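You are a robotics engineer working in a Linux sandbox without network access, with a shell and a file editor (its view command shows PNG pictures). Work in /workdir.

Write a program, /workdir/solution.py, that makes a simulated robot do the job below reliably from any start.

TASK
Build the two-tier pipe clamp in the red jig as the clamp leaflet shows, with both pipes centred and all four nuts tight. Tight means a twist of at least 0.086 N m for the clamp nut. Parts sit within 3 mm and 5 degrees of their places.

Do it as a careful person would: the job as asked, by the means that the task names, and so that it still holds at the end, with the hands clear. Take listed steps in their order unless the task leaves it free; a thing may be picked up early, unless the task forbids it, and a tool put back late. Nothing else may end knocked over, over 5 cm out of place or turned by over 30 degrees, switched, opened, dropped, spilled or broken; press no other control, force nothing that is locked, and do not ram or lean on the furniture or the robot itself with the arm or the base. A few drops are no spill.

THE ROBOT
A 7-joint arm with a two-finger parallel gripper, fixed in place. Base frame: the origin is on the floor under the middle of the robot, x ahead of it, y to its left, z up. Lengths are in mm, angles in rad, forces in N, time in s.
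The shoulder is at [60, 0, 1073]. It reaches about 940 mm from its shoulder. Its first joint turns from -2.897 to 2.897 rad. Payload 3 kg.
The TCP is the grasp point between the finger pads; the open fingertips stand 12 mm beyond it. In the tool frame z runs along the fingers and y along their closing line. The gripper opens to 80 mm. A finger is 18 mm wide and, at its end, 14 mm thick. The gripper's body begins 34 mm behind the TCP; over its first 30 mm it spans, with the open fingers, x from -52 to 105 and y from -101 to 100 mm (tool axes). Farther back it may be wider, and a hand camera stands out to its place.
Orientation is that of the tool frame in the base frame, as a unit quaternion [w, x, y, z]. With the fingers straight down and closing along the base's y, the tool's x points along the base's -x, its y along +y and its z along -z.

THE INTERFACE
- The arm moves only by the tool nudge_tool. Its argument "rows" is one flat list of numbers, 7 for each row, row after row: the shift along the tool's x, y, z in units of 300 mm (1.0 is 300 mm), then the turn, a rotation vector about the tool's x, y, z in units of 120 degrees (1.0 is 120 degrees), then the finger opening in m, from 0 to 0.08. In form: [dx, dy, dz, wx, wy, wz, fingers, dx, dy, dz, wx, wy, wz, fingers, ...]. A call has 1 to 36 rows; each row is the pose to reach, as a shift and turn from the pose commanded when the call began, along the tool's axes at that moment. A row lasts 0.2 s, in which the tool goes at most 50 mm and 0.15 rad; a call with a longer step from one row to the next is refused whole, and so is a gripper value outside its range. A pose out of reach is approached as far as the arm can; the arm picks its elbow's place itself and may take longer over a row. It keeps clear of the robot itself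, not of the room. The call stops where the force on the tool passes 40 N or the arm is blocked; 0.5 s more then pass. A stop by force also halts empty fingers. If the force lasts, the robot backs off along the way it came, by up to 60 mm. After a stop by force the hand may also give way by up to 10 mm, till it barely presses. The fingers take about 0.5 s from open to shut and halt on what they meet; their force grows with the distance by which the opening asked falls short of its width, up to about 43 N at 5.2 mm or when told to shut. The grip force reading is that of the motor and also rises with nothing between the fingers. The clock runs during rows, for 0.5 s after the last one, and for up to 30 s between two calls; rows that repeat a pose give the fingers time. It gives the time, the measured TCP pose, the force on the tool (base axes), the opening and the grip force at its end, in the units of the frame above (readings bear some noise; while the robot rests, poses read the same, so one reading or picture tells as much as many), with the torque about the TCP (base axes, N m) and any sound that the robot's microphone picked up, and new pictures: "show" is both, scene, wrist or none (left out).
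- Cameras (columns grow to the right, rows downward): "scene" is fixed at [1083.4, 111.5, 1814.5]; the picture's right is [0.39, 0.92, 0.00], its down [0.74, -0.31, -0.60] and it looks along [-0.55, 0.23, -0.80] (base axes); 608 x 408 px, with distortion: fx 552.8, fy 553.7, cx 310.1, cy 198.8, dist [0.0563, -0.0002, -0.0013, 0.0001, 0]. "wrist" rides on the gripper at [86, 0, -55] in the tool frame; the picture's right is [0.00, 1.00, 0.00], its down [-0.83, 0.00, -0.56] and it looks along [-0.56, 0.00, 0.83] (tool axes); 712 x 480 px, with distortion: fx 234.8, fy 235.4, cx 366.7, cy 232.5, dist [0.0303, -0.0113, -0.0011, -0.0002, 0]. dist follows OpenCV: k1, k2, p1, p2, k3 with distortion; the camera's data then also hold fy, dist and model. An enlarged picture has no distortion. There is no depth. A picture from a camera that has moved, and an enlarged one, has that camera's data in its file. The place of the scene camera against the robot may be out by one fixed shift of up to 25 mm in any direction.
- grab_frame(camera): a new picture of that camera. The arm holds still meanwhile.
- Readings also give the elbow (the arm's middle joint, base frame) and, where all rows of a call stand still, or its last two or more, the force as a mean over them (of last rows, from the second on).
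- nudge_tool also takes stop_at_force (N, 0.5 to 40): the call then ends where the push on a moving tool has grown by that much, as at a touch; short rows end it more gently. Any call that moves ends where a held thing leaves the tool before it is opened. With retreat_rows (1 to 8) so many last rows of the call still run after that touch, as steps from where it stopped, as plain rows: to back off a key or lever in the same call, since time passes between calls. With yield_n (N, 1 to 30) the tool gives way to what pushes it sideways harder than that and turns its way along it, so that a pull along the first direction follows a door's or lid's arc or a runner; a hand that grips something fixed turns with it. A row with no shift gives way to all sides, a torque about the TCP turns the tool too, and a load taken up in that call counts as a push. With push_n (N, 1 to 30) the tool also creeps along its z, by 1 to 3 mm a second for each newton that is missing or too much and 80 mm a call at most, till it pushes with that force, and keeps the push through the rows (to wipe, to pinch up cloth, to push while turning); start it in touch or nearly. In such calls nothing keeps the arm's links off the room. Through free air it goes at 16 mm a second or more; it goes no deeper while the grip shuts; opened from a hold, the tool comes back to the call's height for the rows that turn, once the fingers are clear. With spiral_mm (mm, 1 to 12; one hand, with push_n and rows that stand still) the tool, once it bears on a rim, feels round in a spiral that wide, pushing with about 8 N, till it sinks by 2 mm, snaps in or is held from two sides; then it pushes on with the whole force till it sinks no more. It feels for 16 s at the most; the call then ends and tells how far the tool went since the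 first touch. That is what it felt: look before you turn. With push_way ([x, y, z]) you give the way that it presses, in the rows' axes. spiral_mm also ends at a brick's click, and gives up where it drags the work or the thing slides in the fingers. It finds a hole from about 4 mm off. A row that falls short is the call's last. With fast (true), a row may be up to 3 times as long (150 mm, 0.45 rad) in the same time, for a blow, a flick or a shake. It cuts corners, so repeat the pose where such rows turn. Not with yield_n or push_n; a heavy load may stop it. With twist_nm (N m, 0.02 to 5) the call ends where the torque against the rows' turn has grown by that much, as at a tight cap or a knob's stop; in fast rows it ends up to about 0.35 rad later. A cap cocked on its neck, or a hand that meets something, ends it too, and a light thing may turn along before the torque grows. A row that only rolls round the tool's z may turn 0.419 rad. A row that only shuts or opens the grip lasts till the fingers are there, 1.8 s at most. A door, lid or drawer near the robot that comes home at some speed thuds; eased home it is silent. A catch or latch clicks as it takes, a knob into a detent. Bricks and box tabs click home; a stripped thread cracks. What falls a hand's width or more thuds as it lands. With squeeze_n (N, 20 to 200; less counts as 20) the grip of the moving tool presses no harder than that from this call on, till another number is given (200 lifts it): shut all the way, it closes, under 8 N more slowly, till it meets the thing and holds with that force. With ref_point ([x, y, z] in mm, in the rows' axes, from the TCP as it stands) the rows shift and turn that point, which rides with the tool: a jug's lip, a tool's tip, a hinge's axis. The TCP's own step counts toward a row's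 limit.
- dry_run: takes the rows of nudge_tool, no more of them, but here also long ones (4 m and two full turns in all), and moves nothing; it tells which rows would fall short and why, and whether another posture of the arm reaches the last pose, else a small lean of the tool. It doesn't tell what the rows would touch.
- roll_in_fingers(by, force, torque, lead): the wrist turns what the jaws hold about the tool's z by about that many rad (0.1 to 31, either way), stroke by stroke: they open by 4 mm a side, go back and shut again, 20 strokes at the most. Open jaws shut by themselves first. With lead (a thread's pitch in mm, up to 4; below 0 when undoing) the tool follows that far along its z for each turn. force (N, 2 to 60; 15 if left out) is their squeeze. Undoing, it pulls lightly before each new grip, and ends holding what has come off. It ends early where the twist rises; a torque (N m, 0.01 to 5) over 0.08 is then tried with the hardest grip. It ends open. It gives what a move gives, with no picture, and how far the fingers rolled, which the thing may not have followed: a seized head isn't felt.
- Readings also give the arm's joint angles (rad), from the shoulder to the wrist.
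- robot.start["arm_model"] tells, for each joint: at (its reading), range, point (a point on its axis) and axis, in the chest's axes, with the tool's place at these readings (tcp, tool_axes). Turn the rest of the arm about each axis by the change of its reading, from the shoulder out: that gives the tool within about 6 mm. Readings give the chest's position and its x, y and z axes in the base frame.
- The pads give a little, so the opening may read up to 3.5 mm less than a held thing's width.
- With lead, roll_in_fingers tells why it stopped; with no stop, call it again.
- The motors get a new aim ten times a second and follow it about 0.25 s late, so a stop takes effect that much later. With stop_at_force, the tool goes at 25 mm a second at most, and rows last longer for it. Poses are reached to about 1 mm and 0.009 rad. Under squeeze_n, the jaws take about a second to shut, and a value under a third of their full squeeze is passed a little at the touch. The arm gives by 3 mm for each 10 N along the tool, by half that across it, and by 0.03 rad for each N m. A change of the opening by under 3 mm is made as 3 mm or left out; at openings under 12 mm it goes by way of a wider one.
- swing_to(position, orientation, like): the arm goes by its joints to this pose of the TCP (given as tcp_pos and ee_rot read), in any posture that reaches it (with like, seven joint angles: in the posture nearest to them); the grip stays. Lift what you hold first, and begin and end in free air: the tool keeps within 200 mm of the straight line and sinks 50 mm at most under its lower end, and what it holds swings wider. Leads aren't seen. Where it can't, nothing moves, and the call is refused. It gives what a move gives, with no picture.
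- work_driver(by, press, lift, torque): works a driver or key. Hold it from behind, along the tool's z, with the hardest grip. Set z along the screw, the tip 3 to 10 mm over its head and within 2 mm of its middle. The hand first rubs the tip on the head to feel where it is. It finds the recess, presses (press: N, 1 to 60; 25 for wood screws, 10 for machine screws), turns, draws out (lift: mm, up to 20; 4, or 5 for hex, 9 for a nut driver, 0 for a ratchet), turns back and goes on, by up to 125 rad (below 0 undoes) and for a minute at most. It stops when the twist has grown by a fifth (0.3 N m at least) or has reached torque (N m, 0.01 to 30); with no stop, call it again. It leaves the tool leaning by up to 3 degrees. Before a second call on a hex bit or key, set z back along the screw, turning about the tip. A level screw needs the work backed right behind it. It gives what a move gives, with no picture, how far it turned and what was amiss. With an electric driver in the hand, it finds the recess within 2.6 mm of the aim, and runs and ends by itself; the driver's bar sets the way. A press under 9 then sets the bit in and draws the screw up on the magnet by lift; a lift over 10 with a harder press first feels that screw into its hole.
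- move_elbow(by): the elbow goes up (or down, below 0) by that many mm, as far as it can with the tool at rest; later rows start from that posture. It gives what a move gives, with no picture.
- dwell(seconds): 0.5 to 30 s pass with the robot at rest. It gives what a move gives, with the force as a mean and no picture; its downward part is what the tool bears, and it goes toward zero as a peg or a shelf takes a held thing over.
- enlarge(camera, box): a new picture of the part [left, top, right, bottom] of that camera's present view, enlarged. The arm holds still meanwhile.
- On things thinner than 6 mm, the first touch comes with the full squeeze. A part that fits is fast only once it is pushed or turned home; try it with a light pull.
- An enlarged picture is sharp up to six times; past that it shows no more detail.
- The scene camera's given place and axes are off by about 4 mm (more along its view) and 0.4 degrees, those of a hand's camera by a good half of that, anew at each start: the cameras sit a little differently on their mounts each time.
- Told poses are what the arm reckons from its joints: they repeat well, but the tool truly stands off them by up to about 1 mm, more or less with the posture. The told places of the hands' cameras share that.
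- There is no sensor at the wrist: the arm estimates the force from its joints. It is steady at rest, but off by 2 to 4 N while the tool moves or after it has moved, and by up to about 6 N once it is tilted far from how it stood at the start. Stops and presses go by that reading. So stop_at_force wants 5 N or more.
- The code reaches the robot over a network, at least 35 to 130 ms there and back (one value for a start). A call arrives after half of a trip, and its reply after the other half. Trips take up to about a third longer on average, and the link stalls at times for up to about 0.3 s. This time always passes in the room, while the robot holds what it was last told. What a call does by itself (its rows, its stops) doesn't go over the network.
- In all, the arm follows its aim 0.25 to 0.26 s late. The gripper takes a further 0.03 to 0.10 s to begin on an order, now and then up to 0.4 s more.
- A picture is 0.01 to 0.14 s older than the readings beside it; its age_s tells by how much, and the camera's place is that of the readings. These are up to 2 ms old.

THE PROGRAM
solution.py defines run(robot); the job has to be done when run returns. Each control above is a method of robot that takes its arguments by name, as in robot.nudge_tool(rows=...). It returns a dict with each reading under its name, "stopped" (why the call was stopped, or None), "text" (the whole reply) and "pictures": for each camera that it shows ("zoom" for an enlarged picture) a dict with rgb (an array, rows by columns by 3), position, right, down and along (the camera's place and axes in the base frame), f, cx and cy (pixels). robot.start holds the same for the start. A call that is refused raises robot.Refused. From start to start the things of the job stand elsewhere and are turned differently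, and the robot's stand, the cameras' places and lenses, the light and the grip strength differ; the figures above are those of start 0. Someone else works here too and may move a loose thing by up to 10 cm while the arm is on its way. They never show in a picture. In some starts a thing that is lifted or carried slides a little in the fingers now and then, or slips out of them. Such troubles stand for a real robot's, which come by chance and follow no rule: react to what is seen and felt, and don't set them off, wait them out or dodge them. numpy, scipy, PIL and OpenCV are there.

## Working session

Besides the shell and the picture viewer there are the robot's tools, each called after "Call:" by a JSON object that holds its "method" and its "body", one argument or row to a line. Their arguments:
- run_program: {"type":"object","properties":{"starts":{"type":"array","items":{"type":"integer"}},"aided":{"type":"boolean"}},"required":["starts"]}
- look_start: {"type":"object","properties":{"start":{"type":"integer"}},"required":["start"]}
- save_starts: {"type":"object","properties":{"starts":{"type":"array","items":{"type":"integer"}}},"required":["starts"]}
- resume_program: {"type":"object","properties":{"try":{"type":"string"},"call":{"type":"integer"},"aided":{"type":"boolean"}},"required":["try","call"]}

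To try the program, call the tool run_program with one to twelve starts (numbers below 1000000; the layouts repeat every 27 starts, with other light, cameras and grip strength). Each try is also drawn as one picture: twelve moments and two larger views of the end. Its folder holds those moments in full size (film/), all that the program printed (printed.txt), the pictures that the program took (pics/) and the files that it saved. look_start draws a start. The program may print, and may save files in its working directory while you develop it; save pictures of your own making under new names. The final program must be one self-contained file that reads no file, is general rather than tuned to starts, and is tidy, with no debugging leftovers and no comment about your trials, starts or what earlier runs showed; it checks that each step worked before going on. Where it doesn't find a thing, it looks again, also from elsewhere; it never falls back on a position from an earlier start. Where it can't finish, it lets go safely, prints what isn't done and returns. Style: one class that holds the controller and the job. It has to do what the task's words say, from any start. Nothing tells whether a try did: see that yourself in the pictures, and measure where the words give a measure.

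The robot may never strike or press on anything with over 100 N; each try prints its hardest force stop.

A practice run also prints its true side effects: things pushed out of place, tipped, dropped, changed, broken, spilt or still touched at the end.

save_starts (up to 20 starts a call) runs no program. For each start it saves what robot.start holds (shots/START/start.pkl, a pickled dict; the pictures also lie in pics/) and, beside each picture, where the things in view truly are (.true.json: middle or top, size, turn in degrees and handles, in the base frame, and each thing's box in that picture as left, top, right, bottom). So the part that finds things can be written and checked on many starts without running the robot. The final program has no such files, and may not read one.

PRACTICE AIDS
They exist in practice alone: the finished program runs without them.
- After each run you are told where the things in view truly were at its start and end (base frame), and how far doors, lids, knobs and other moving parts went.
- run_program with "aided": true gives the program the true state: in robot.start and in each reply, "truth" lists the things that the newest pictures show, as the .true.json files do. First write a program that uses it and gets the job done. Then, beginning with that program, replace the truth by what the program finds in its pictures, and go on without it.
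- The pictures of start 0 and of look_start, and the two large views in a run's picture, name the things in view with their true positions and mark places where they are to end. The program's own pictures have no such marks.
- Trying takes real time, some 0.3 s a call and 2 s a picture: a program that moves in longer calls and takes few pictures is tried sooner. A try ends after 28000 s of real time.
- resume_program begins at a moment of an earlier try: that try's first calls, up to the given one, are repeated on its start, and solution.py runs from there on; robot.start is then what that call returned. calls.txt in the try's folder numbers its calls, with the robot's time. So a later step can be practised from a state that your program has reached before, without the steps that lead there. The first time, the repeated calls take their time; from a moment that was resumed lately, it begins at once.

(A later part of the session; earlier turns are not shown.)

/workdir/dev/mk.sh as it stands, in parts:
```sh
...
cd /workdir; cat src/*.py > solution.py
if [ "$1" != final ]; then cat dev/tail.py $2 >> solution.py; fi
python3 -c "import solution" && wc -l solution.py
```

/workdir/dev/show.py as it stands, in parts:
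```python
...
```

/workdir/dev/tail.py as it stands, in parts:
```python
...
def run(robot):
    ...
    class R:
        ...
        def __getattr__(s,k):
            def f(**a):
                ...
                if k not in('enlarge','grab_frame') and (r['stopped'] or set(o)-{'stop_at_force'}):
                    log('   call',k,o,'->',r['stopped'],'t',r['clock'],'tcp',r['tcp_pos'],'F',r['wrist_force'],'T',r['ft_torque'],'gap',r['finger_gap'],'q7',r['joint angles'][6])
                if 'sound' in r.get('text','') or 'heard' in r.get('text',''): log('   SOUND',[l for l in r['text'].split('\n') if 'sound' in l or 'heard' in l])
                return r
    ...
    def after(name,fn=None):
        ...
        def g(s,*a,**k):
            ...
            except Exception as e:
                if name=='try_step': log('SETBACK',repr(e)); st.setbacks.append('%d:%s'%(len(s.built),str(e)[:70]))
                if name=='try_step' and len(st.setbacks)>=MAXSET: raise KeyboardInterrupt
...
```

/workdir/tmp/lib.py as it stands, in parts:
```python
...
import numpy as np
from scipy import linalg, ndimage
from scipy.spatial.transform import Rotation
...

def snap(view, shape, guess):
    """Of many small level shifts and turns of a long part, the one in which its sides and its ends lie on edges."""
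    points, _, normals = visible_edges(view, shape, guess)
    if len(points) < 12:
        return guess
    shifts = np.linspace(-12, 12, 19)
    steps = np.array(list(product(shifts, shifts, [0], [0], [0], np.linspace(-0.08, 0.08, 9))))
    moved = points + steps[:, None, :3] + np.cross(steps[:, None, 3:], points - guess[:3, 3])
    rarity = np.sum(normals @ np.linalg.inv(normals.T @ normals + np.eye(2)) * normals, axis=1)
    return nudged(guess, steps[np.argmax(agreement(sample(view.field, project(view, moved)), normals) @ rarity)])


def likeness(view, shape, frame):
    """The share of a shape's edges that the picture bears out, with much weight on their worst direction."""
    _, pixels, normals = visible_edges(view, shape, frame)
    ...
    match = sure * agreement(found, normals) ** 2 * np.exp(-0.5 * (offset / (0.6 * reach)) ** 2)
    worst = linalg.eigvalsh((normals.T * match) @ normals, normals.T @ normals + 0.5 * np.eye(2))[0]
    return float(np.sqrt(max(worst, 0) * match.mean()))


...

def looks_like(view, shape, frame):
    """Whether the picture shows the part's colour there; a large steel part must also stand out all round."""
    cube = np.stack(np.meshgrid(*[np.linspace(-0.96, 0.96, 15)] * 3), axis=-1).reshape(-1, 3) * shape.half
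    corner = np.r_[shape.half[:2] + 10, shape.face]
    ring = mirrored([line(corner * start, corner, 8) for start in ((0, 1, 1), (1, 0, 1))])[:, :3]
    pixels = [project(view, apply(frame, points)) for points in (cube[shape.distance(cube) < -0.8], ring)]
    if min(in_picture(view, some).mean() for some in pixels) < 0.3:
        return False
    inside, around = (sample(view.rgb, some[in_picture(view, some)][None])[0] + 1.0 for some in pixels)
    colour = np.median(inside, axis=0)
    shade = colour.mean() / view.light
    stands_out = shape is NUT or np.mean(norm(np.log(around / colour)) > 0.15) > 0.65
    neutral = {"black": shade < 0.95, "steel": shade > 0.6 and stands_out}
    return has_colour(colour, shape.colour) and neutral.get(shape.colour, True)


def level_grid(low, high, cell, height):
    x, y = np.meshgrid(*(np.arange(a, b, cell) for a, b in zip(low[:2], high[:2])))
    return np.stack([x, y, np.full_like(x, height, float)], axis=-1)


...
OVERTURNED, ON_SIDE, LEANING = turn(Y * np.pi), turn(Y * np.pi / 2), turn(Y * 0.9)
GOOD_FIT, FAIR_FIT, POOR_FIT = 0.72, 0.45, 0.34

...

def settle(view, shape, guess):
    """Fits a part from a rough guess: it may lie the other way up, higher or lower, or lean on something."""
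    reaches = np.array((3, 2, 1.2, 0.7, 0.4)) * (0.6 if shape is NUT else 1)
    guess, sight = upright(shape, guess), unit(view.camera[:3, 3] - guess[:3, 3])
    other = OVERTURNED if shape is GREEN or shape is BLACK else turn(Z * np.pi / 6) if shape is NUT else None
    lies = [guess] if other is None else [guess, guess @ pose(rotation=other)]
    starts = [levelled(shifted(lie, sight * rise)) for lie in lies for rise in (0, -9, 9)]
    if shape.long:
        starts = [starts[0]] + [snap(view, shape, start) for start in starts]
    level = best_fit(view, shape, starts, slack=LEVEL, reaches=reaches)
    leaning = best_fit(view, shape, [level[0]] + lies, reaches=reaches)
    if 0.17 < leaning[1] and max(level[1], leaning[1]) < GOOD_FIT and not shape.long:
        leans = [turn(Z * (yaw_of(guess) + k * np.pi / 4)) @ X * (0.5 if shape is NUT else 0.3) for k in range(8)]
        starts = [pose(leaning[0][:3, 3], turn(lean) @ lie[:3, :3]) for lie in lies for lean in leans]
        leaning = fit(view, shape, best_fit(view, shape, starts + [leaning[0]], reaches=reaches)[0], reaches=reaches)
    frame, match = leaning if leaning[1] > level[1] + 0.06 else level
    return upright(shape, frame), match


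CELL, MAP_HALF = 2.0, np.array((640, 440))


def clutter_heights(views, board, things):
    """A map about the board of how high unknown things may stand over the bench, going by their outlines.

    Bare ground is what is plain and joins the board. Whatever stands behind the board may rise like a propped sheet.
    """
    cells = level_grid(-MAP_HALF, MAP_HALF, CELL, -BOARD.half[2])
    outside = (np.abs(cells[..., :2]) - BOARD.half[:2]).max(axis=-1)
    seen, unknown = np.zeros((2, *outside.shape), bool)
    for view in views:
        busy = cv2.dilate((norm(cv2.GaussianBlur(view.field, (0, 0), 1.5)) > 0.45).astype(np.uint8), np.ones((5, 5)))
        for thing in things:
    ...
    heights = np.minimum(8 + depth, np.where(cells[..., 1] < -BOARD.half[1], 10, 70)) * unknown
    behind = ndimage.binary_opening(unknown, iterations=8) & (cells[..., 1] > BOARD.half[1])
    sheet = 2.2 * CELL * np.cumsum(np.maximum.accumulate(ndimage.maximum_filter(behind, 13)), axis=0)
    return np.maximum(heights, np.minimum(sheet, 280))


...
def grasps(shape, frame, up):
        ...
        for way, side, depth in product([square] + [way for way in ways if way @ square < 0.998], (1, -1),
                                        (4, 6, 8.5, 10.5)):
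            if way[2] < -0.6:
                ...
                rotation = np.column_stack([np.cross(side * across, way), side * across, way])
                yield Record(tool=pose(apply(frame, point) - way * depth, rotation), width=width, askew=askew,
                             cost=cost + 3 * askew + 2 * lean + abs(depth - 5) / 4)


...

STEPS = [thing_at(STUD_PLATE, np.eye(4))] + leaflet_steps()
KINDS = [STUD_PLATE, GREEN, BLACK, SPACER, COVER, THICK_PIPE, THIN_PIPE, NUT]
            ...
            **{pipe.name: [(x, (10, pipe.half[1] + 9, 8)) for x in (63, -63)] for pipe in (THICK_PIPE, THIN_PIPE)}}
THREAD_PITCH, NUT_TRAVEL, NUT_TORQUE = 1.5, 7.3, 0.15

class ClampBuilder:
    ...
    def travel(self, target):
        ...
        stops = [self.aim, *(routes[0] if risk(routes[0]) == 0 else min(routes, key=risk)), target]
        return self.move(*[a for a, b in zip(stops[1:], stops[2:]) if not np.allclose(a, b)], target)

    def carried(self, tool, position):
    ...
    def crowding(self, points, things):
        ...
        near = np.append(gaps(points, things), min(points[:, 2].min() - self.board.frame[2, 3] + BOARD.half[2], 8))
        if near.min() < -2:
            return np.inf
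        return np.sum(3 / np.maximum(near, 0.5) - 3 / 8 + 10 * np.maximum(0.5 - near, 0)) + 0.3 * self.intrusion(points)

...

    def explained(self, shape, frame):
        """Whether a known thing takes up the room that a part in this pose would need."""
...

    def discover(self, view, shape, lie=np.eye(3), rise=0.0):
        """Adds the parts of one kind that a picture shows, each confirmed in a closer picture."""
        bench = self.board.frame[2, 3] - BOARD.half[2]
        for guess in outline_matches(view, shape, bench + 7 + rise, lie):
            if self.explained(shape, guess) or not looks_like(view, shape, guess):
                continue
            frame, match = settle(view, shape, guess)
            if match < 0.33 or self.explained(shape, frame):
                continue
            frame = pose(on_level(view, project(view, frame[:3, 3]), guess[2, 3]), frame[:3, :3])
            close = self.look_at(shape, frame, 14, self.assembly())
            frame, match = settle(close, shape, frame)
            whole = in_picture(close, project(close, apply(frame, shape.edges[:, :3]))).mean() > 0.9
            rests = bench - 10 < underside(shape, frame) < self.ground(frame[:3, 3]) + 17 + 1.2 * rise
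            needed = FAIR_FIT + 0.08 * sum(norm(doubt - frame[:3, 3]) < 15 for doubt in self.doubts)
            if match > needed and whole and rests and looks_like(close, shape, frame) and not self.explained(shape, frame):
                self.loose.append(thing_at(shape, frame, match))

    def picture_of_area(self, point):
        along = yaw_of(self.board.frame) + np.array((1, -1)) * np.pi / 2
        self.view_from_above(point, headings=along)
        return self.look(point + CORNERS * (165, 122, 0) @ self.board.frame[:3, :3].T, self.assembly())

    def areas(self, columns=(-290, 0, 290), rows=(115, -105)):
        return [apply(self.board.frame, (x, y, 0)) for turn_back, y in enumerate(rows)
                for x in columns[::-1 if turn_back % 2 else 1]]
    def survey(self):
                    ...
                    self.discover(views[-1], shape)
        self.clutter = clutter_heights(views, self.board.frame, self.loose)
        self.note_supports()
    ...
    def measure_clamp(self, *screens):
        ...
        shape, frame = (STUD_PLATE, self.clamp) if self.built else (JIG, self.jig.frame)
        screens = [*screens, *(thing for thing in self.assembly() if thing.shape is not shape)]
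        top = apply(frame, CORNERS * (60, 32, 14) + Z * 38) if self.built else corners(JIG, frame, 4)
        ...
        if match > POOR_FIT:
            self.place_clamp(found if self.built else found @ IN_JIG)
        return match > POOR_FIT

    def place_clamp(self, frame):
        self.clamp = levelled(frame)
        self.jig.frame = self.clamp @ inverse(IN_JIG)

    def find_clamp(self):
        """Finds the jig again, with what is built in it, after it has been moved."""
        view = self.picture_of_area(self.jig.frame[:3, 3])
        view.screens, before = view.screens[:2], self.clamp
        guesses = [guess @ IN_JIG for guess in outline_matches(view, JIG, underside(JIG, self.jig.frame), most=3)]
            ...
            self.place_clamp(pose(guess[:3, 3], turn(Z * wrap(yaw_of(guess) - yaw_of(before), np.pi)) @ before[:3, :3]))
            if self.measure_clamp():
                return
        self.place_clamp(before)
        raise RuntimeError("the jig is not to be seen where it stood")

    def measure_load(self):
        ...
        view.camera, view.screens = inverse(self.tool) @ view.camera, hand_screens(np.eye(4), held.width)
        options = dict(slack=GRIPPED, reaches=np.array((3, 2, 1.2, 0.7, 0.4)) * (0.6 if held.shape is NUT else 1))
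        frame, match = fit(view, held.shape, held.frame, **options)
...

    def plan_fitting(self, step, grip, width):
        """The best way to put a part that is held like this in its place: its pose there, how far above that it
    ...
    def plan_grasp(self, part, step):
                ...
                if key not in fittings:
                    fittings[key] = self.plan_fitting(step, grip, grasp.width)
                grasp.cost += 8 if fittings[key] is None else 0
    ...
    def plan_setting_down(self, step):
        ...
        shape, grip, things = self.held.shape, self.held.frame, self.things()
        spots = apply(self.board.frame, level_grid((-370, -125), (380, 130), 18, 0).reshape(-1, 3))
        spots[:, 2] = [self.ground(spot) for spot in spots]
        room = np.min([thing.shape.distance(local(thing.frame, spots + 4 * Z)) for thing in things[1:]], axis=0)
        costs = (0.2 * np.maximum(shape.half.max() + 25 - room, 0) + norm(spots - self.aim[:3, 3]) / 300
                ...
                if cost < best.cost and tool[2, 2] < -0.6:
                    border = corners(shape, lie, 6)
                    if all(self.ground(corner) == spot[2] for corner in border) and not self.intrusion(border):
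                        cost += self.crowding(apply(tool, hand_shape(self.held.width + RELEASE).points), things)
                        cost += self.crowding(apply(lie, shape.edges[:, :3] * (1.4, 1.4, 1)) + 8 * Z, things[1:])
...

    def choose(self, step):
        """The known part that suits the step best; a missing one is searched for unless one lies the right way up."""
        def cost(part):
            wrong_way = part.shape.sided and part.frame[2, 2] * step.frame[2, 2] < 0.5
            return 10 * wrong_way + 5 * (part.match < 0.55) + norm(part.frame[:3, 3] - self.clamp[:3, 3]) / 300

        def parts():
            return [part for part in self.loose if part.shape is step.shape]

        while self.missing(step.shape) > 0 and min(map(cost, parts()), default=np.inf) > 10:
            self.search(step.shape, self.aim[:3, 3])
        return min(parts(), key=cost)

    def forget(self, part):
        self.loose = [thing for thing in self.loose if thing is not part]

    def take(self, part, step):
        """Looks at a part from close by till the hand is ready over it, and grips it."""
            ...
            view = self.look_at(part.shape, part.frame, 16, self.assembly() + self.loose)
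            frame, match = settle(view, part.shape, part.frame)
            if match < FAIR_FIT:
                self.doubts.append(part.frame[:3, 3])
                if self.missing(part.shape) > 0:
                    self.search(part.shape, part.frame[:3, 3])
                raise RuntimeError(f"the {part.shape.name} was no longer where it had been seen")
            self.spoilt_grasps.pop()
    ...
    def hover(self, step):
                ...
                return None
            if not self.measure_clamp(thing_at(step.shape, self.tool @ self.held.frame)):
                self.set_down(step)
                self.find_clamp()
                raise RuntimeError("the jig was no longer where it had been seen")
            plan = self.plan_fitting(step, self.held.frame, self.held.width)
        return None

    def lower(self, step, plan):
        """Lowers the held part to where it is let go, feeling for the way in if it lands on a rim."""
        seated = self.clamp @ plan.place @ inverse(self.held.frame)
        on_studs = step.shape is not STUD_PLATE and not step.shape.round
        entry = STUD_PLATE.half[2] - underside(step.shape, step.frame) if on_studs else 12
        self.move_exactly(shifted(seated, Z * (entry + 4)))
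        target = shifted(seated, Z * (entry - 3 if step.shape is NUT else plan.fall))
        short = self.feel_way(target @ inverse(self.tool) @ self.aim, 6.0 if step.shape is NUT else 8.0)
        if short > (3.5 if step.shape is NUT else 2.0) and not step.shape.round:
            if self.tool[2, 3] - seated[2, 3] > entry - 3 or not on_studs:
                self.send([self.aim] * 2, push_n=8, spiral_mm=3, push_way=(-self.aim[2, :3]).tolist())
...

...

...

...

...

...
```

View /workdir/tmp/a.png

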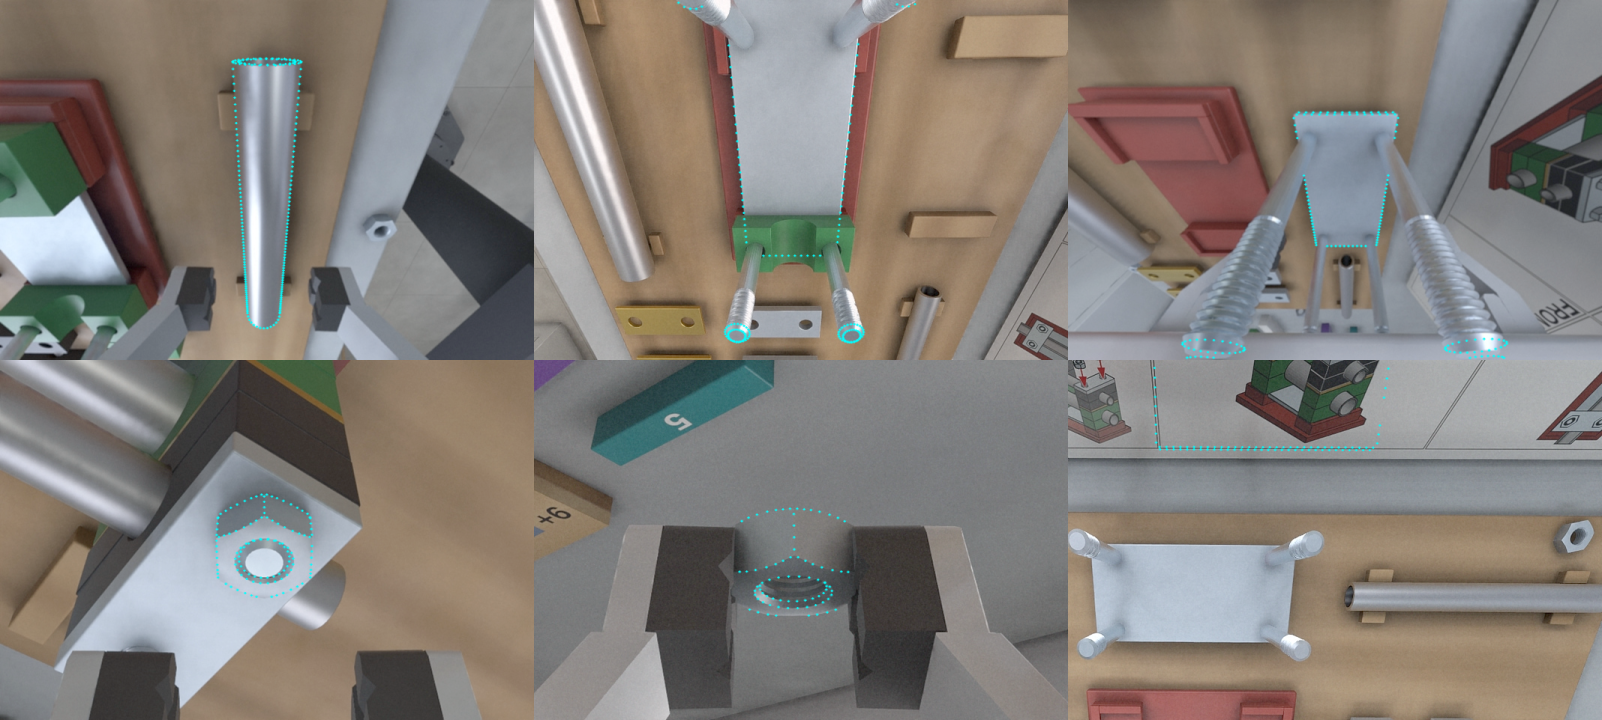

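```bash
cd /workdir/dev && python3 - <<'E'
from ed import *
rep('a','from scipy import linalg, ndimage','from scipy import ndimage')
rep('c','with much weight on their worst direction','with much weight on its worst side',
'''    worst = linalg.eigvalsh((normals.T * match) @ normals, normals.T @ normals + 0.5 * np.eye(2))[0]
    return float(np.sqrt(max(worst, 0) * match.mean()))''','''    outward = normals * np.sign(np.sum(normals * (pixels - pixels.mean(axis=0)), axis=1, keepdims=True))
    sides = np.maximum(outward[::4] @ outward.T, 0) ** 6
    worst = np.min((sides @ match + 2 * match.mean()) / (sides.sum(axis=1) + 2))
    return float(np.sqrt(worst * match.mean()))''')
redef('c','snap','''
def snap(view, shape, guess):
    """Of many small shifts of a pose across the view, the one in which both its sides and its ends lie on edges."""
    points, _, normals = visible_edges(view, shape, guess)
    if len(points) < 12:
        return guess
    shifts = np.linspace(-12, 12, 19) if shape.long else np.linspace(-8, 8, 33)
    grid = np.array(list(product(shifts, shifts, np.linspace(-0.08, 0.08, 9) if shape.long else [0])))
    steps = np.hstack([grid[:, :2] @ view.camera[:3, :2].T, grid[:, 2:] * Z])
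    moved = points + steps[:, None, :3] + np.cross(steps[:, None, 3:], points - guess[:3, 3])
    rarity = np.sum(normals @ np.linalg.inv(normals.T @ normals + np.eye(2)) * normals, axis=1)
    return nudged(guess, steps[np.argmax(agreement(sample(view.field, project(view, moved)), normals) @ rarity)])
''')
redef('d','looks_like','''
def looks_like(view, shape, frame):
    """Whether the picture shows the part's colour there; a pipe must also shine, and a steel plate stand out."""
    cube = np.stack(np.meshgrid(*[np.linspace(-0.96, 0.96, 15)] * 3), axis=-1).reshape(-1, 3) * shape.half
    corner = np.r_[shape.half[:2] + 10, shape.face]
    ring = mirrored([line(corner * start, corner, 8) for start in ((0, 1, 1), (1, 0, 1))])[:, :3]
    body = cube[shape.distance(cube) < (-3 if shape.round else -0.8)]
    pixels = [project(view, apply(frame, points)) for points in (body, ring)]
    if min(in_picture(view, some).mean() for some in pixels) < 0.3:
        return False
    inside, around = (sample(view.rgb, some[in_picture(view, some)][None])[0] + 1.0 for some in pixels)
    colour = np.median(inside, axis=0)
    shade = colour.mean() / view.light
    if shape.round:
        stands_out = np.divide(*np.percentile(inside.mean(axis=1), (92, 8))) > 1.12
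    else:
        stands_out = shape is NUT or np.mean(norm(np.log(around / colour)) > 0.12) > 0.5
    neutral = {"black": shade < 0.95, "steel": shade > 0.6 and stands_out}
    return has_colour(colour, shape.colour) and neutral.get(shape.colour, True)
''')
redef('d','settle','''
def settle(view, shape, guess):
    """Fits a part from a rough guess: it may lie the other way up, higher or lower, or lean on something."""
    reaches = fit_reaches(shape)
    guess, sight = upright(shape, guess), unit(view.camera[:3, 3] - guess[:3, 3])
    other = OVERTURNED if shape is GREEN or shape is BLACK else turn(Z * np.pi / 6) if shape is NUT else None
    lies = [guess, snap(view, shape, guess)]
    if other is not None:
        lies.append(snap(view, shape, guess @ pose(rotation=other)))
    starts = [levelled(shifted(lie, sight * rise)) for lie in lies[1:] for rise in (0, -9, 9)]
    if shape.long:
        starts = [snap(view, shape, start) for start in starts]
    level = best_fit(view, shape, starts + [levelled(guess)], slack=LEVEL, reaches=reaches)
    leaning = best_fit(view, shape, [level[0]] + lies, reaches=reaches)
    if 0.12 < leaning[1] and max(level[1], leaning[1]) < GOOD_FIT and not shape.long:
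        leans = [turn(Z * (yaw_of(guess) + k * np.pi / 4)) @ X * (0.5 if shape is NUT else 0.3) for k in range(8)]
        starts = [pose(leaning[0][:3, 3], turn(lean) @ lie[:3, :3]) for lie in lies[1:] for lean in leans]
        leaning = fit(view, shape, best_fit(view, shape, starts + [leaning[0]], reaches=reaches)[0], reaches=reaches)
    level = best_fit(view, shape, [level[0], levelled(upright(shape, leaning[0]))], slack=LEVEL, reaches=reaches)
    lean = apart(upright(shape, leaning[0]), levelled(upright(shape, leaning[0])))[1]
    frame, match = leaning if leaning[1] > level[1] + (0.06 if lean * shape.half.max() > 2.8 else 0.25) else level
    return upright(shape, frame), match


def fit_reaches(shape):
    return np.array((3, 2, 1.2, 0.7, 0.4)) * (0.6 if shape is NUT else 1)


def at_height(view, frame, height):
    """The pose at another height that the camera sees in the same direction."""
    return pose(on_level(view, project(view, frame[:3, 3]), height), frame[:3, :3])
''')
rep('d','0.72, 0.45, 0.34','0.68, 0.42, 0.28',
'''    behind = ndimage.binary_opening(unknown, iterations=8) & (cells[..., 1] > BOARD.half[1])
    sheet = 2.2 * CELL * np.cumsum(np.maximum.accumulate(ndimage.maximum_filter(behind, 13)), axis=0)
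    return np.maximum(heights, np.minimum(sheet, 280))''','''    behind = ndimage.binary_opening(unknown, iterations=8) & (cells[..., 1] > BOARD.half[1])
    sheet = ndimage.grey_closing(np.maximum.accumulate(ndimage.maximum_filter(behind, (9, 13))), (1, 90))
    return np.maximum(heights, np.minimum(2.2 * CELL * np.cumsum(sheet, axis=0), 280))''')
rep('e','''                                        (4, 6, 8.5, 10.5)):''','''                                        (4, 6, 8.5, 10.5, 11.5)):''',
'apply(frame, point) - way * depth','apply(frame, point) - (plumb if square[2] > -0.6 else square) * depth',
'abs(depth - 5) / 4)','abs(depth - 6) / 4 + (depth > 11))')
rep('f','''        return self.move(*[a for a, b in zip(stops[1:], stops[2:]) if not np.allclose(a, b)], target)
''','''        cautious = self.intrusion(self.outline(target)) > 0
        self.move(*[a for a, b in zip(stops[1:-2], stops[2:]) if not np.allclose(a, b)], *stops[-2:][:2 - cautious])
        if cautious and self.feel_way(target, 10.0) > 4:
            raise RuntimeError("the hand met something beside the board")
'''.replace('[:2 - cautious]','[:1 if cautious else 2]'),
'''        if near.min() < -2:
            return np.inf
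        return np.sum(3 / np.maximum(near, 0.5) - 3 / 8 + 10 * np.maximum(0.5 - near, 0)) + 0.3 * self.intrusion(points)''',
'''        intrusion = self.intrusion(points)
        if near.min() < -2 or intrusion > 60:
            return np.inf
        return np.sum(3 / np.maximum(near, 0.5) - 3 / 8 + 10 * np.maximum(0.5 - near, 0)) + 0.3 * intrusion''',
'reaches=np.array((3, 2, 1.2, 0.7, 0.4)) * (0.6 if held.shape is NUT else 1))','reaches=fit_reaches(held.shape))')
redef('f','explained','''
    def rivals(self, shape, frame):
        """The known things that take up the room which a part in this pose would need."""
        core = apply(frame, shape.edges[:, :3] * ((0.8, 0.8, 1) if shape is STUD_PLATE else (0.8, 0.6, 0.5)))
        return [thing for thing in self.loose + self.assembly()[2:]
                if np.mean(box_distance(local(thing.frame, core), 0, thing.shape.half) < 0) > 0.25]

    def explained(self, shape, frame, match=GOOD_FIT):
        return any(thing.match >= match for thing in self.rivals(shape, frame))

    def locate(self, view, shape, guess):
        """Fits a loose part. A nut is too small to tell its distance well, so it is taken to touch the ground."""
        frame, match = settle(view, shape, guess)
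        drop = min((underside(shape, frame) - self.ground(corner) for corner in corners(shape, frame)), key=abs)
        if shape is NUT and abs(drop) < 6.5:
            frame = at_height(view, frame, frame[2, 3] - drop)
        return frame, match
''')
redef('f','discover','''
    def discover(self, view, shape, lie=np.eye(3), rise=0.0):
        """Adds the parts of one kind that a picture shows, each confirmed in a closer picture."""
        bench = self.board.frame[2, 3] - BOARD.half[2]
        for guess in outline_matches(view, shape, bench + 7 + rise, lie):
            if self.explained(shape, guess) or not looks_like(view, shape, guess):
                continue
            frame, match = settle(view, shape, guess)
            frame = at_height(view, frame, guess[2, 3])
            if match < (POOR_FIT if shape is NUT else 0.2) or self.explained(shape, frame):
                continue
            close = self.look_at(shape, frame, 14, self.assembly())
            frame, match = self.locate(close, shape, frame)
            whole = in_picture(close, project(close, apply(frame, shape.edges[:, :3]))).mean() > 0.9
            rests = bench - 8 < underside(shape, frame) < self.ground(frame[:3, 3]) + 14 + 1.2 * rise
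            needed = (FAIR_FIT + 0.08 * sum(norm(doubt - frame[:3, 3]) < 15 for doubt in self.doubts)
                      + self.intrusion(np.array([[*frame[:2, 3], bench]])) / 150)
            if match > needed and whole and rests and looks_like(close, shape, frame):
                if not self.explained(shape, frame, match):
                    self.forget(*self.rivals(shape, frame))
                    self.loose.append(thing_at(shape, frame, match))

    def forget(self, *parts):
        self.loose = [thing for thing in self.loose if all(thing is not part for part in parts)]
''')
rep('f','''    def forget(self, part):
        self.loose = [thing for thing in self.loose if thing is not part]

''','',
'''        self.clutter = clutter_heights(''','''        for thing in sorted(self.loose, key=lambda thing: thing.match):
            if self.missing(thing.shape) < 0 and thing.match < GOOD_FIT:
                self.forget(thing)
        self.clutter = clutter_heights(''')
redef('f','search','''
    def search(self, shape):
        """Looks for the missing parts of a kind: first under the hand, then everywhere, however they may lie."""
        self.move(self.raised(self.aim))
        self.set_fingers(WIDE_OPEN)
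        lies = (np.eye(3), LEANING, ON_SIDE) if shape is NUT else (np.eye(3),) if shape.long else (np.eye(3), ON_SIDE)
        near = np.r_[self.aim[:2, 3], self.board.frame[2, 3]]
        places = [near] + sorted(self.areas(), key=lambda point: norm(point - near))
        for point in places + [self.jig.frame[:3, 3]] + self.areas((-400, -140, 140, 400), (-150, 0, 170)):
            try:
                view = self.picture_of_area(point)
            except RuntimeError:
                continue
            on_clamp = norm((point - self.jig.frame[:3, 3])[:2]) < 100
            for rise, lie in product((0, 20, 40, 60, 80, 105) if on_clamp else (0,), lies):
                self.discover(view, shape, lie, rise)
                if self.missing(shape) <= 0:
                    return
''')
rep('f','''        self.jig.frame = self.clamp @ inverse(IN_JIG)
''','''        self.jig.frame = self.clamp @ inverse(IN_JIG)

    def load(self):
        return [] if self.held is None else [thing_at(self.held.shape, self.tool @ self.held.frame)]
''','screens = [*screens, *(thing','screens = [*screens, *self.load(), *(thing',
'''            self.place_clamp(found if self.built else found @ IN_JIG)
''','''            self.place_clamp(found if self.built else found @ IN_JIG)
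            step = self.jig.frame[2, 3] - JIG.half[2] - BOARD.half[2] - self.board.frame[2, 3]
            self.board.frame = shifted(self.board.frame, Z * np.clip(step, -1, 1) / 5)
''','view.screens[:2], self.clamp','view.screens[:2] + self.load(), self.clamp')
redef('f','plan_fitting','''
    def plan_fitting(self, step, grip, width, margin=0.7):
        """The best way to put a part that is held like this in its place: its pose there, and how far above that
        it is let go. None if there is no way."""
        shape, options = step.shape, []
        grip = upright(shape, grip, -Z)
        if shape is NUT and (abs(grip[0, 3]) > 1.6 or -grip[2, 2] < np.cos(0.08) or not 8.5 < grip[2, 3] < 12
                             or width > 17):
            return None
        longest_fall = np.clip(entry_height(step) - 7, 0, 60) if goes_on_studs(shape) else 0
        for yaw in np.arange(0, 6.28, shape.period):
            place = step.frame @ pose(rotation=turn(Z * yaw))
            tool = self.clamp @ place @ inverse(grip)
            if self.strain(tool) == np.inf or tool[2, 2] > -0.85:
                continue
            if shape is NUT:
                options.append(Record(place=place, fall=0, cost=abs(self.wrist_turn(tool) - 1.2)))
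                continue
            hand = apply(tool, np.vstack([hand_shape(width + spare).points for spare in (0, RELEASE)]))
            things, fall = [self.board] + self.assembly(), None
            for lift in np.linspace(longest_fall, 0, int(longest_fall / 2) + 1):
                if gaps(hand + Z * lift, things, margin + 1).min() < margin:
                    break
                fall = lift
            if fall is not None:
                faces_out = tool[:3, 0] @ (tool[:3, 3] - self.clamp[:3, 3]) > 25
                options.append(Record(place=place, fall=fall, cost=fall / 15 + self.effort(tool) + 0.5 * faces_out))
        return min(options, key=lambda option: option.cost, default=None)
''')
rep('e','''STEPS = [''','''def goes_on_studs(shape):
    return not shape.long


def entry_height(step):
    """How far above its place a part first meets the studs, the jig's rim or its grooves."""
    return STUD_PLATE.half[2] - underside(step.shape, step.frame) if goes_on_studs(step.shape) else 12


STEPS = [''','THREAD_PITCH, NUT_TRAVEL, NUT_TORQUE = 1.5, 7.3, 0.15','THREAD_PITCH, NUT_TORQUE = 1.5, 0.18')
rep('f','self.plan_fitting(step, grip, grasp.width)','self.plan_fitting(step, grip, grasp.width, margin=3)',
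'''level_grid((-370, -125), (380, 130), 18, 0).reshape(-1, 3))
        spots[:, 2] = [self.ground(spot) for spot in spots]
''','''level_grid((-266, -126), (267, 127), 14, BOARD.half[2]).reshape(-1, 3))
''','''                    border = corners(shape, lie, 6)
                    if all(self.ground(corner) == spot[2] for corner in border) and not self.intrusion(border):
''','''                    if np.all(np.abs(local(self.board.frame, corners(shape, lie, 8))[:, :2]) < BOARD.half[:2]):
''')
redef('f','choose','''
    def choose(self, step):
        """The part that suits the step best."""
        def cost(part):
            wrong_way = part.shape.sided and part.frame[2, 2] * step.frame[2, 2] < 0.5
            return wrong_way * (10 - 3 * part.frame[2, 2] * step.frame[2, 2]) + apart(part.frame, self.clamp)[0] / 300

        if self.missing(step.shape) > 0:
            self.search(step.shape)
        parts = [part for part in self.loose if part.shape is step.shape]
        if not parts:
            raise RuntimeError(f"no {step.shape.name} is to be found")
        return min(parts, key=cost)
''')
rep('f','''            frame, match = settle(view, part.shape, part.frame)
            if match < FAIR_FIT:
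                self.doubts.append(part.frame[:3, 3])
                if self.missing(part.shape) > 0:
                    self.search(part.shape, part.frame[:3, 3])
''','''            frame, match = self.locate(view, part.shape, part.frame)
            if match < (POOR_FIT if part.shape.long and apart(frame, part.frame)[0] < 4 else FAIR_FIT):
                self.doubts.append(part.frame[:3, 3])
''','''            if not self.measure_clamp(thing_at(step.shape, self.tool @ self.held.frame)):
                self.set_down(step)
                self.find_clamp()
                raise RuntimeError("the jig was no longer where it had been seen")
''','''            if not self.measure_clamp() and not self.find_clamp():
                self.set_down(step)
                self.find_clamp()
                raise RuntimeError("the jig was no longer where it had been seen")
''','''            if self.measure_clamp():
                return
        self.place_clamp(before)
        raise RuntimeError("the jig is not to be seen where it stood")''','''            if self.measure_clamp():
                return True
        self.place_clamp(before)
        return False''')
redef('f','lower','''
    def lower(self, step, plan):
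        """Lowers the held part to where it is let go, feeling for the way in if it lands on a rim."""
        shape, entry = step.shape, entry_height(step)
        seated = self.clamp @ plan.place @ inverse(self.held.frame)
        self.move_exactly(shifted(seated, Z * (entry + 4)))
        target = shifted(seated, Z * (entry - 2 if shape is NUT else plan.fall))
        short = self.feel_way(target @ inverse(self.tool) @ self.aim, 6.0 if shape is NUT else 8.0)
        if short > 2.5 and not shape.round and shape is not NUT and not self.is_empty():
            if self.tool[2, 3] - seated[2, 3] > entry - 3 or shape is STUD_PLATE:
                self.send([self.aim] * 2, push_n=8, spiral_mm=3, push_way=(-self.aim[2, :3]).tolist())
            if shape is not STUD_PLATE:
                self.feel_way(shifted(self.aim, Z * min(target[2, 3] - self.tool[2, 3], 0)), 12.0)
        highest = entry + 1.5 if shape is NUT else entry - 5 if goes_on_studs(shape) else 3.5
        if self.is_empty() or self.tool[2, 3] - seated[2, 3] > highest:
            raise RuntimeError(f"the {shape.name} did not go in")
''')
rep('f','''            frame = upright(step.shape, frame)
            askew = tilt_of(frame) if step.shape is NUT else apart(frame, seat)[1]
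            if match > POOR_FIT and apart(frame, seat)[0] < 2.0 and askew < (0.15 if step.shape is NUT else 0.05):
''','''            frame = upright(step.shape, frame)
            if match > POOR_FIT and np.abs(local(seat, frame[:3, 3])).max() < 2.0 and apart(frame, seat)[1] < 0.05:
''')
redef('f','roll','''
    def roll(self, angle, **options):
        """Turns the nut in strokes; tells whether the twist rose to the torque asked for."""
        stopped = self.read(self.robot.roll_in_fingers(by=angle, lead=np.sign(angle) * THREAD_PITCH, **options))
        self.aim, self.opening = self.tool, self.reply["finger_gap"]
        return bool(stopped) and "torque" in stopped
''')
redef('f','screw_down','''
    def screw_down(self, step):
        """Runs the nut down till it is seen on its plate and twice takes the full torque; else takes it off again."""
        seat, tightenings, jams = apply(self.clamp, step.frame[:3, 3]), 0, 0
        for _ in range(9):
            tight = self.roll(5 * np.pi, torque=NUT_TORQUE)
            nut = self.tool @ self.held.frame
            view = self.look_at(NUT, nut, 10)
            guesses = [shifted(nut, Z * rise) for rise in (0, -2, 2, 4)]
            seen, match = best_fit(view, NUT, guesses, slack=(0.3, 0.3, 10, 0.01, 0.01, 0.3), reaches=fit_reaches(NUT))
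            height = (seen if match > POOR_FIT else nut)[2, 3]
            down = height < seat[2] + 1.5
            tightenings, jams = (tightenings + down, jams + (not down)) if tight else (0, 0)
            if match < POOR_FIT or tightenings == 2:
                self.set_fingers(0.0)
                if self.reply["finger_gap"] < 14:
                    self.let_go()
                    raise RuntimeError("the nut has fallen off its stud")
                self.set_fingers(self.held.width + RELEASE)
            if tightenings == 2:
                self.held = None
                return
            if jams == 3:
                break
            self.move(shifted(self.aim, Z * (max(height, seat[2]) + 10.3 - self.tool[2, 3])))
        for _ in range(3):
            self.roll(-5 * np.pi, torque=2 * NUT_TORQUE)
            if self.opening < 20:
                self.opening = 0.0
                break
        raise RuntimeError("the nut did not run down its stud")
''')
redef('f','try_step','''
    def try_step(self, step):
        if self.held is not None and self.is_empty():
            over_its_place = norm((self.let_go() - self.clamp @ step.frame)[:2, 3]) < 10
            if over_its_place and step.shape is not NUT and self.is_seated(step):
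                return
        if self.held is None:
            self.take(self.choose(step), step)
            self.measure_load()
        plan = self.hover(step)
        if plan is None:
            self.set_down(step)
            raise RuntimeError(f"the {step.shape.name} could not be fitted as it was held")
        self.lower(step, plan)
        if step.shape is NUT:
            self.screw_down(step)
            return
        self.let_go()
        if not self.is_seated(step):
            raise RuntimeError(f"the {step.shape.name} does not sit in its place")
''')
redef('f','recover','    #X')
rep('f','    #X\n\n','','''            self.recover(step)
''','''            self.send(self.between(self.aim, self.raised(self.aim), 20))
''','reversed(range(8))','reversed(range(10))')
rep('dev/tail.py',"""                if 'sound' in""","""                if k=='roll_in_fingers': log('   TEXT',[l for l in r['text'].split('\\n') if 'roll' in l])
                if 'sound' in""","'->',r['stopped'],","'->',(r['stopped'] or '')[:70],")
E
cat > m_survey.py <<'E'
def MODE(b,log):
    b.calibrate_camera(); b.find_jig(); b.place_clamp(b.jig.frame@IN_JIG); b.survey()
    for k in KINDS:
        if b.missing(k)>0: print('searching',k.name); b.search(k)
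    d=_pk.load(open('survey.pkl','rb')); d['loose']=[(x.shape.name,x.frame,x.match) for x in b.loose]; _pk.dump(d,open('survey.pkl','wb'))
    print({k.name:b.missing(k) for k in KINDS if b.missing(k)})
E
cat > t4.py <<'E'
from common import *
for a in ((17,15,154),(17,4,149),(17,0,139),(17,0,157),(17,0,153),(17,0,145),(17,3,71),(17,2,60),(17,2,62),(17,2,110),(16,3,47),(17,13,63)):
    v=loadv(*a); t=time.time(); f,m=settle(v,v.shape,v.guess); print(a,v.shape.name,'%.2f'%m,f[:3,3],'tilt %.0f'%np.degrees(tilt_of(f)),looks_like(v,v.shape,f),'%.2fs'%(time.time()-t))
for s in (0,4,8,12,15):
    b=builder(17,s,16)
    for p in [x for x in b.loose if x.shape is NUT]:
        try: g=b.plan_grasp(p,STEPS[16]); print(s,local(b.board.frame,p.frame[:3,3]),'cost %.1f askew %.1f wt %.1f w%d'%(g.cost,g.askew,b.wrist_turn(g.tool),g.width),local(g.tool,p.frame[:3,3]))
        except RuntimeError as e: print(s,e)
E
python3 t4.py
```

```text
(17, 15, 154) nut 0.68 [655.89 595.53 744.27] tilt 0 True 0.25s
(17, 4, 149) nut 0.69 [597.37 631.66 740.31] tilt 0 True 0.25s
(17, 0, 139) nut 0.66 [588.64 652.17 749.1 ] tilt 41 True 0.48s
(17, 0, 157) nut 0.06 [595.99 667.19 741.98] tilt 0 True 0.23s
(17, 0, 153) nut 0.78 [587.52 654.71 750.44] tilt 41 True 0.21s
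(17, 0, 145) nut 0.25 [483.52 719.83 739.19] tilt 90 True 0.38s
(17, 3, 71) thick pipe 0.38 [259.29 533.82 748.26] tilt 0 True 0.45s
(17, 2, 60) thick pipe 0.40 [  9.2  477.18 753.52] tilt 0 True 0.41s
(17, 2, 62) thick pipe 0.55 [  8.85 478.2  752.06] tilt 0 True 0.24s
(17, 2, 110) thick pipe 0.33 [339.2  270.64 755.94] tilt 0 True 0.40s
(16, 3, 47) stud plate 0.40 [238.47 759.68 807.98] tilt 0 True 0.34s
(17, 13, 63) thick pipe 0.33 [638.33 484.33 766.03] tilt 0 True 0.28s
0 [300.27  61.09   5.96] cost 14.0 askew 0.7 wt -1.2 w17 [7.08 0.   7.75]
0 [252.59 165.1    7.6 ] cost 43.7 askew 1.2 wt -0.2 w19 [10.54  0.    4.59]
0 [290.28 -80.05  10.54] cost 1.5 askew 0.0 wt -1.4 w17 [ 0.  -0.  10.5]
0 [ 355.87 -138.85    0.46] cost 2.3 askew 0.0 wt -0.9 w17 [ 0.   0.  10.5]
4 [254.55  70.26   9.41] cost 4.3 askew 0.0 wt -0.4 w17 [-0.   0.  10.5]
4 [291.41  33.58   8.75] cost 3.5 askew 0.0 wt -1.4 w17 [ 0.  -0.  10.5]
4 [346.26  46.57  -0.52] cost 14.7 askew 0.2 wt -0.8 w17 [ 2.09  0.   10.29]
4 [400.18  -3.25  -1.37] cost 15.3 askew 0.4 wt -0.5 w17 [ 4.48  0.   10.59]
8 [196.43 153.09  10.11] cost 11.9 askew 0.2 wt -0.5 w17 [ 2.09  0.   10.29]
8 [441.34  -3.94   1.08] cost 16.2 askew 0.4 wt -0.6 w17 [4.09 0.   9.67]
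8 [296.81  19.02   6.03] cost 13.5 askew 0.6 wt -1.4 w17 [ 5.87 -0.    8.71]
8 [  99.44 -196.25    0.81] cost 3.0 askew 0.0 wt 0.4 w17 [ 0.  -0.  10.5]
12 [323.18  92.41   0.27] cost 17.2 askew 0.6 wt 2.4 w17 [-5.93  0.    8.67]
12 [ 288.93 -134.42   10.79] cost 2.3 askew 0.0 wt -2.3 w17 [-0.  -0.  10.5]
12 [284.89 -77.58   9.43] cost 2.2 askew 0.0 wt -2.2 w17 [-0.   0.  10.5]
12 [ 381.77 -123.37    0.39] cost 2.2 askew 0.0 wt -1.9 w17 [ 0.  -0.  10.5]
15 [266.34  67.14  10.2 ] cost 13.1 askew 0.4 wt -0.2 w17 [4.09 0.   9.67]
15 [353.97  12.34   0.38] cost 15.1 askew 0.6 wt 2.1 w17 [-5.93  0.    8.67]
15 [ 327.75 -124.65   -0.02] cost 5.0 askew 0.0 wt -1.9 w17 [ 0.   0.  11.5]
15 [ 154.17 -193.76    0.37] cost 5.3 askew 0.0 wt -1.7 w17 [-0.   0.  10.5]
```

```bash
cd /workdir && ls dev src && wc -l src/*
```

```text
dev:
base.py
collect.py
common.py
det1.py
det2.py
det3.py
draw.py
ed.py
exp.py
exp1.py
exp2.py
exp2h.py
exp3.py
fake.py
fingercal.py
fitgeo.py
geo.py
lg.sh
m_first.py
m_survey.py
mk.sh
mont.py
refit.py
show.py
showv.py
t1.py
t2.py
t3.py
t4.py
tail.py
truthrel.py
vs.py

src:
a_geometry.py
b_shapes.py
c_vision.py
d_search.py
e_hand.py
f_job.py
   81 src/a_geometry.py
  135 src/b_shapes.py
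  185 src/c_vision.py
  199 src/d_search.py
  126 src/e_hand.py
  685 src/f_job.py
 1411 total
```

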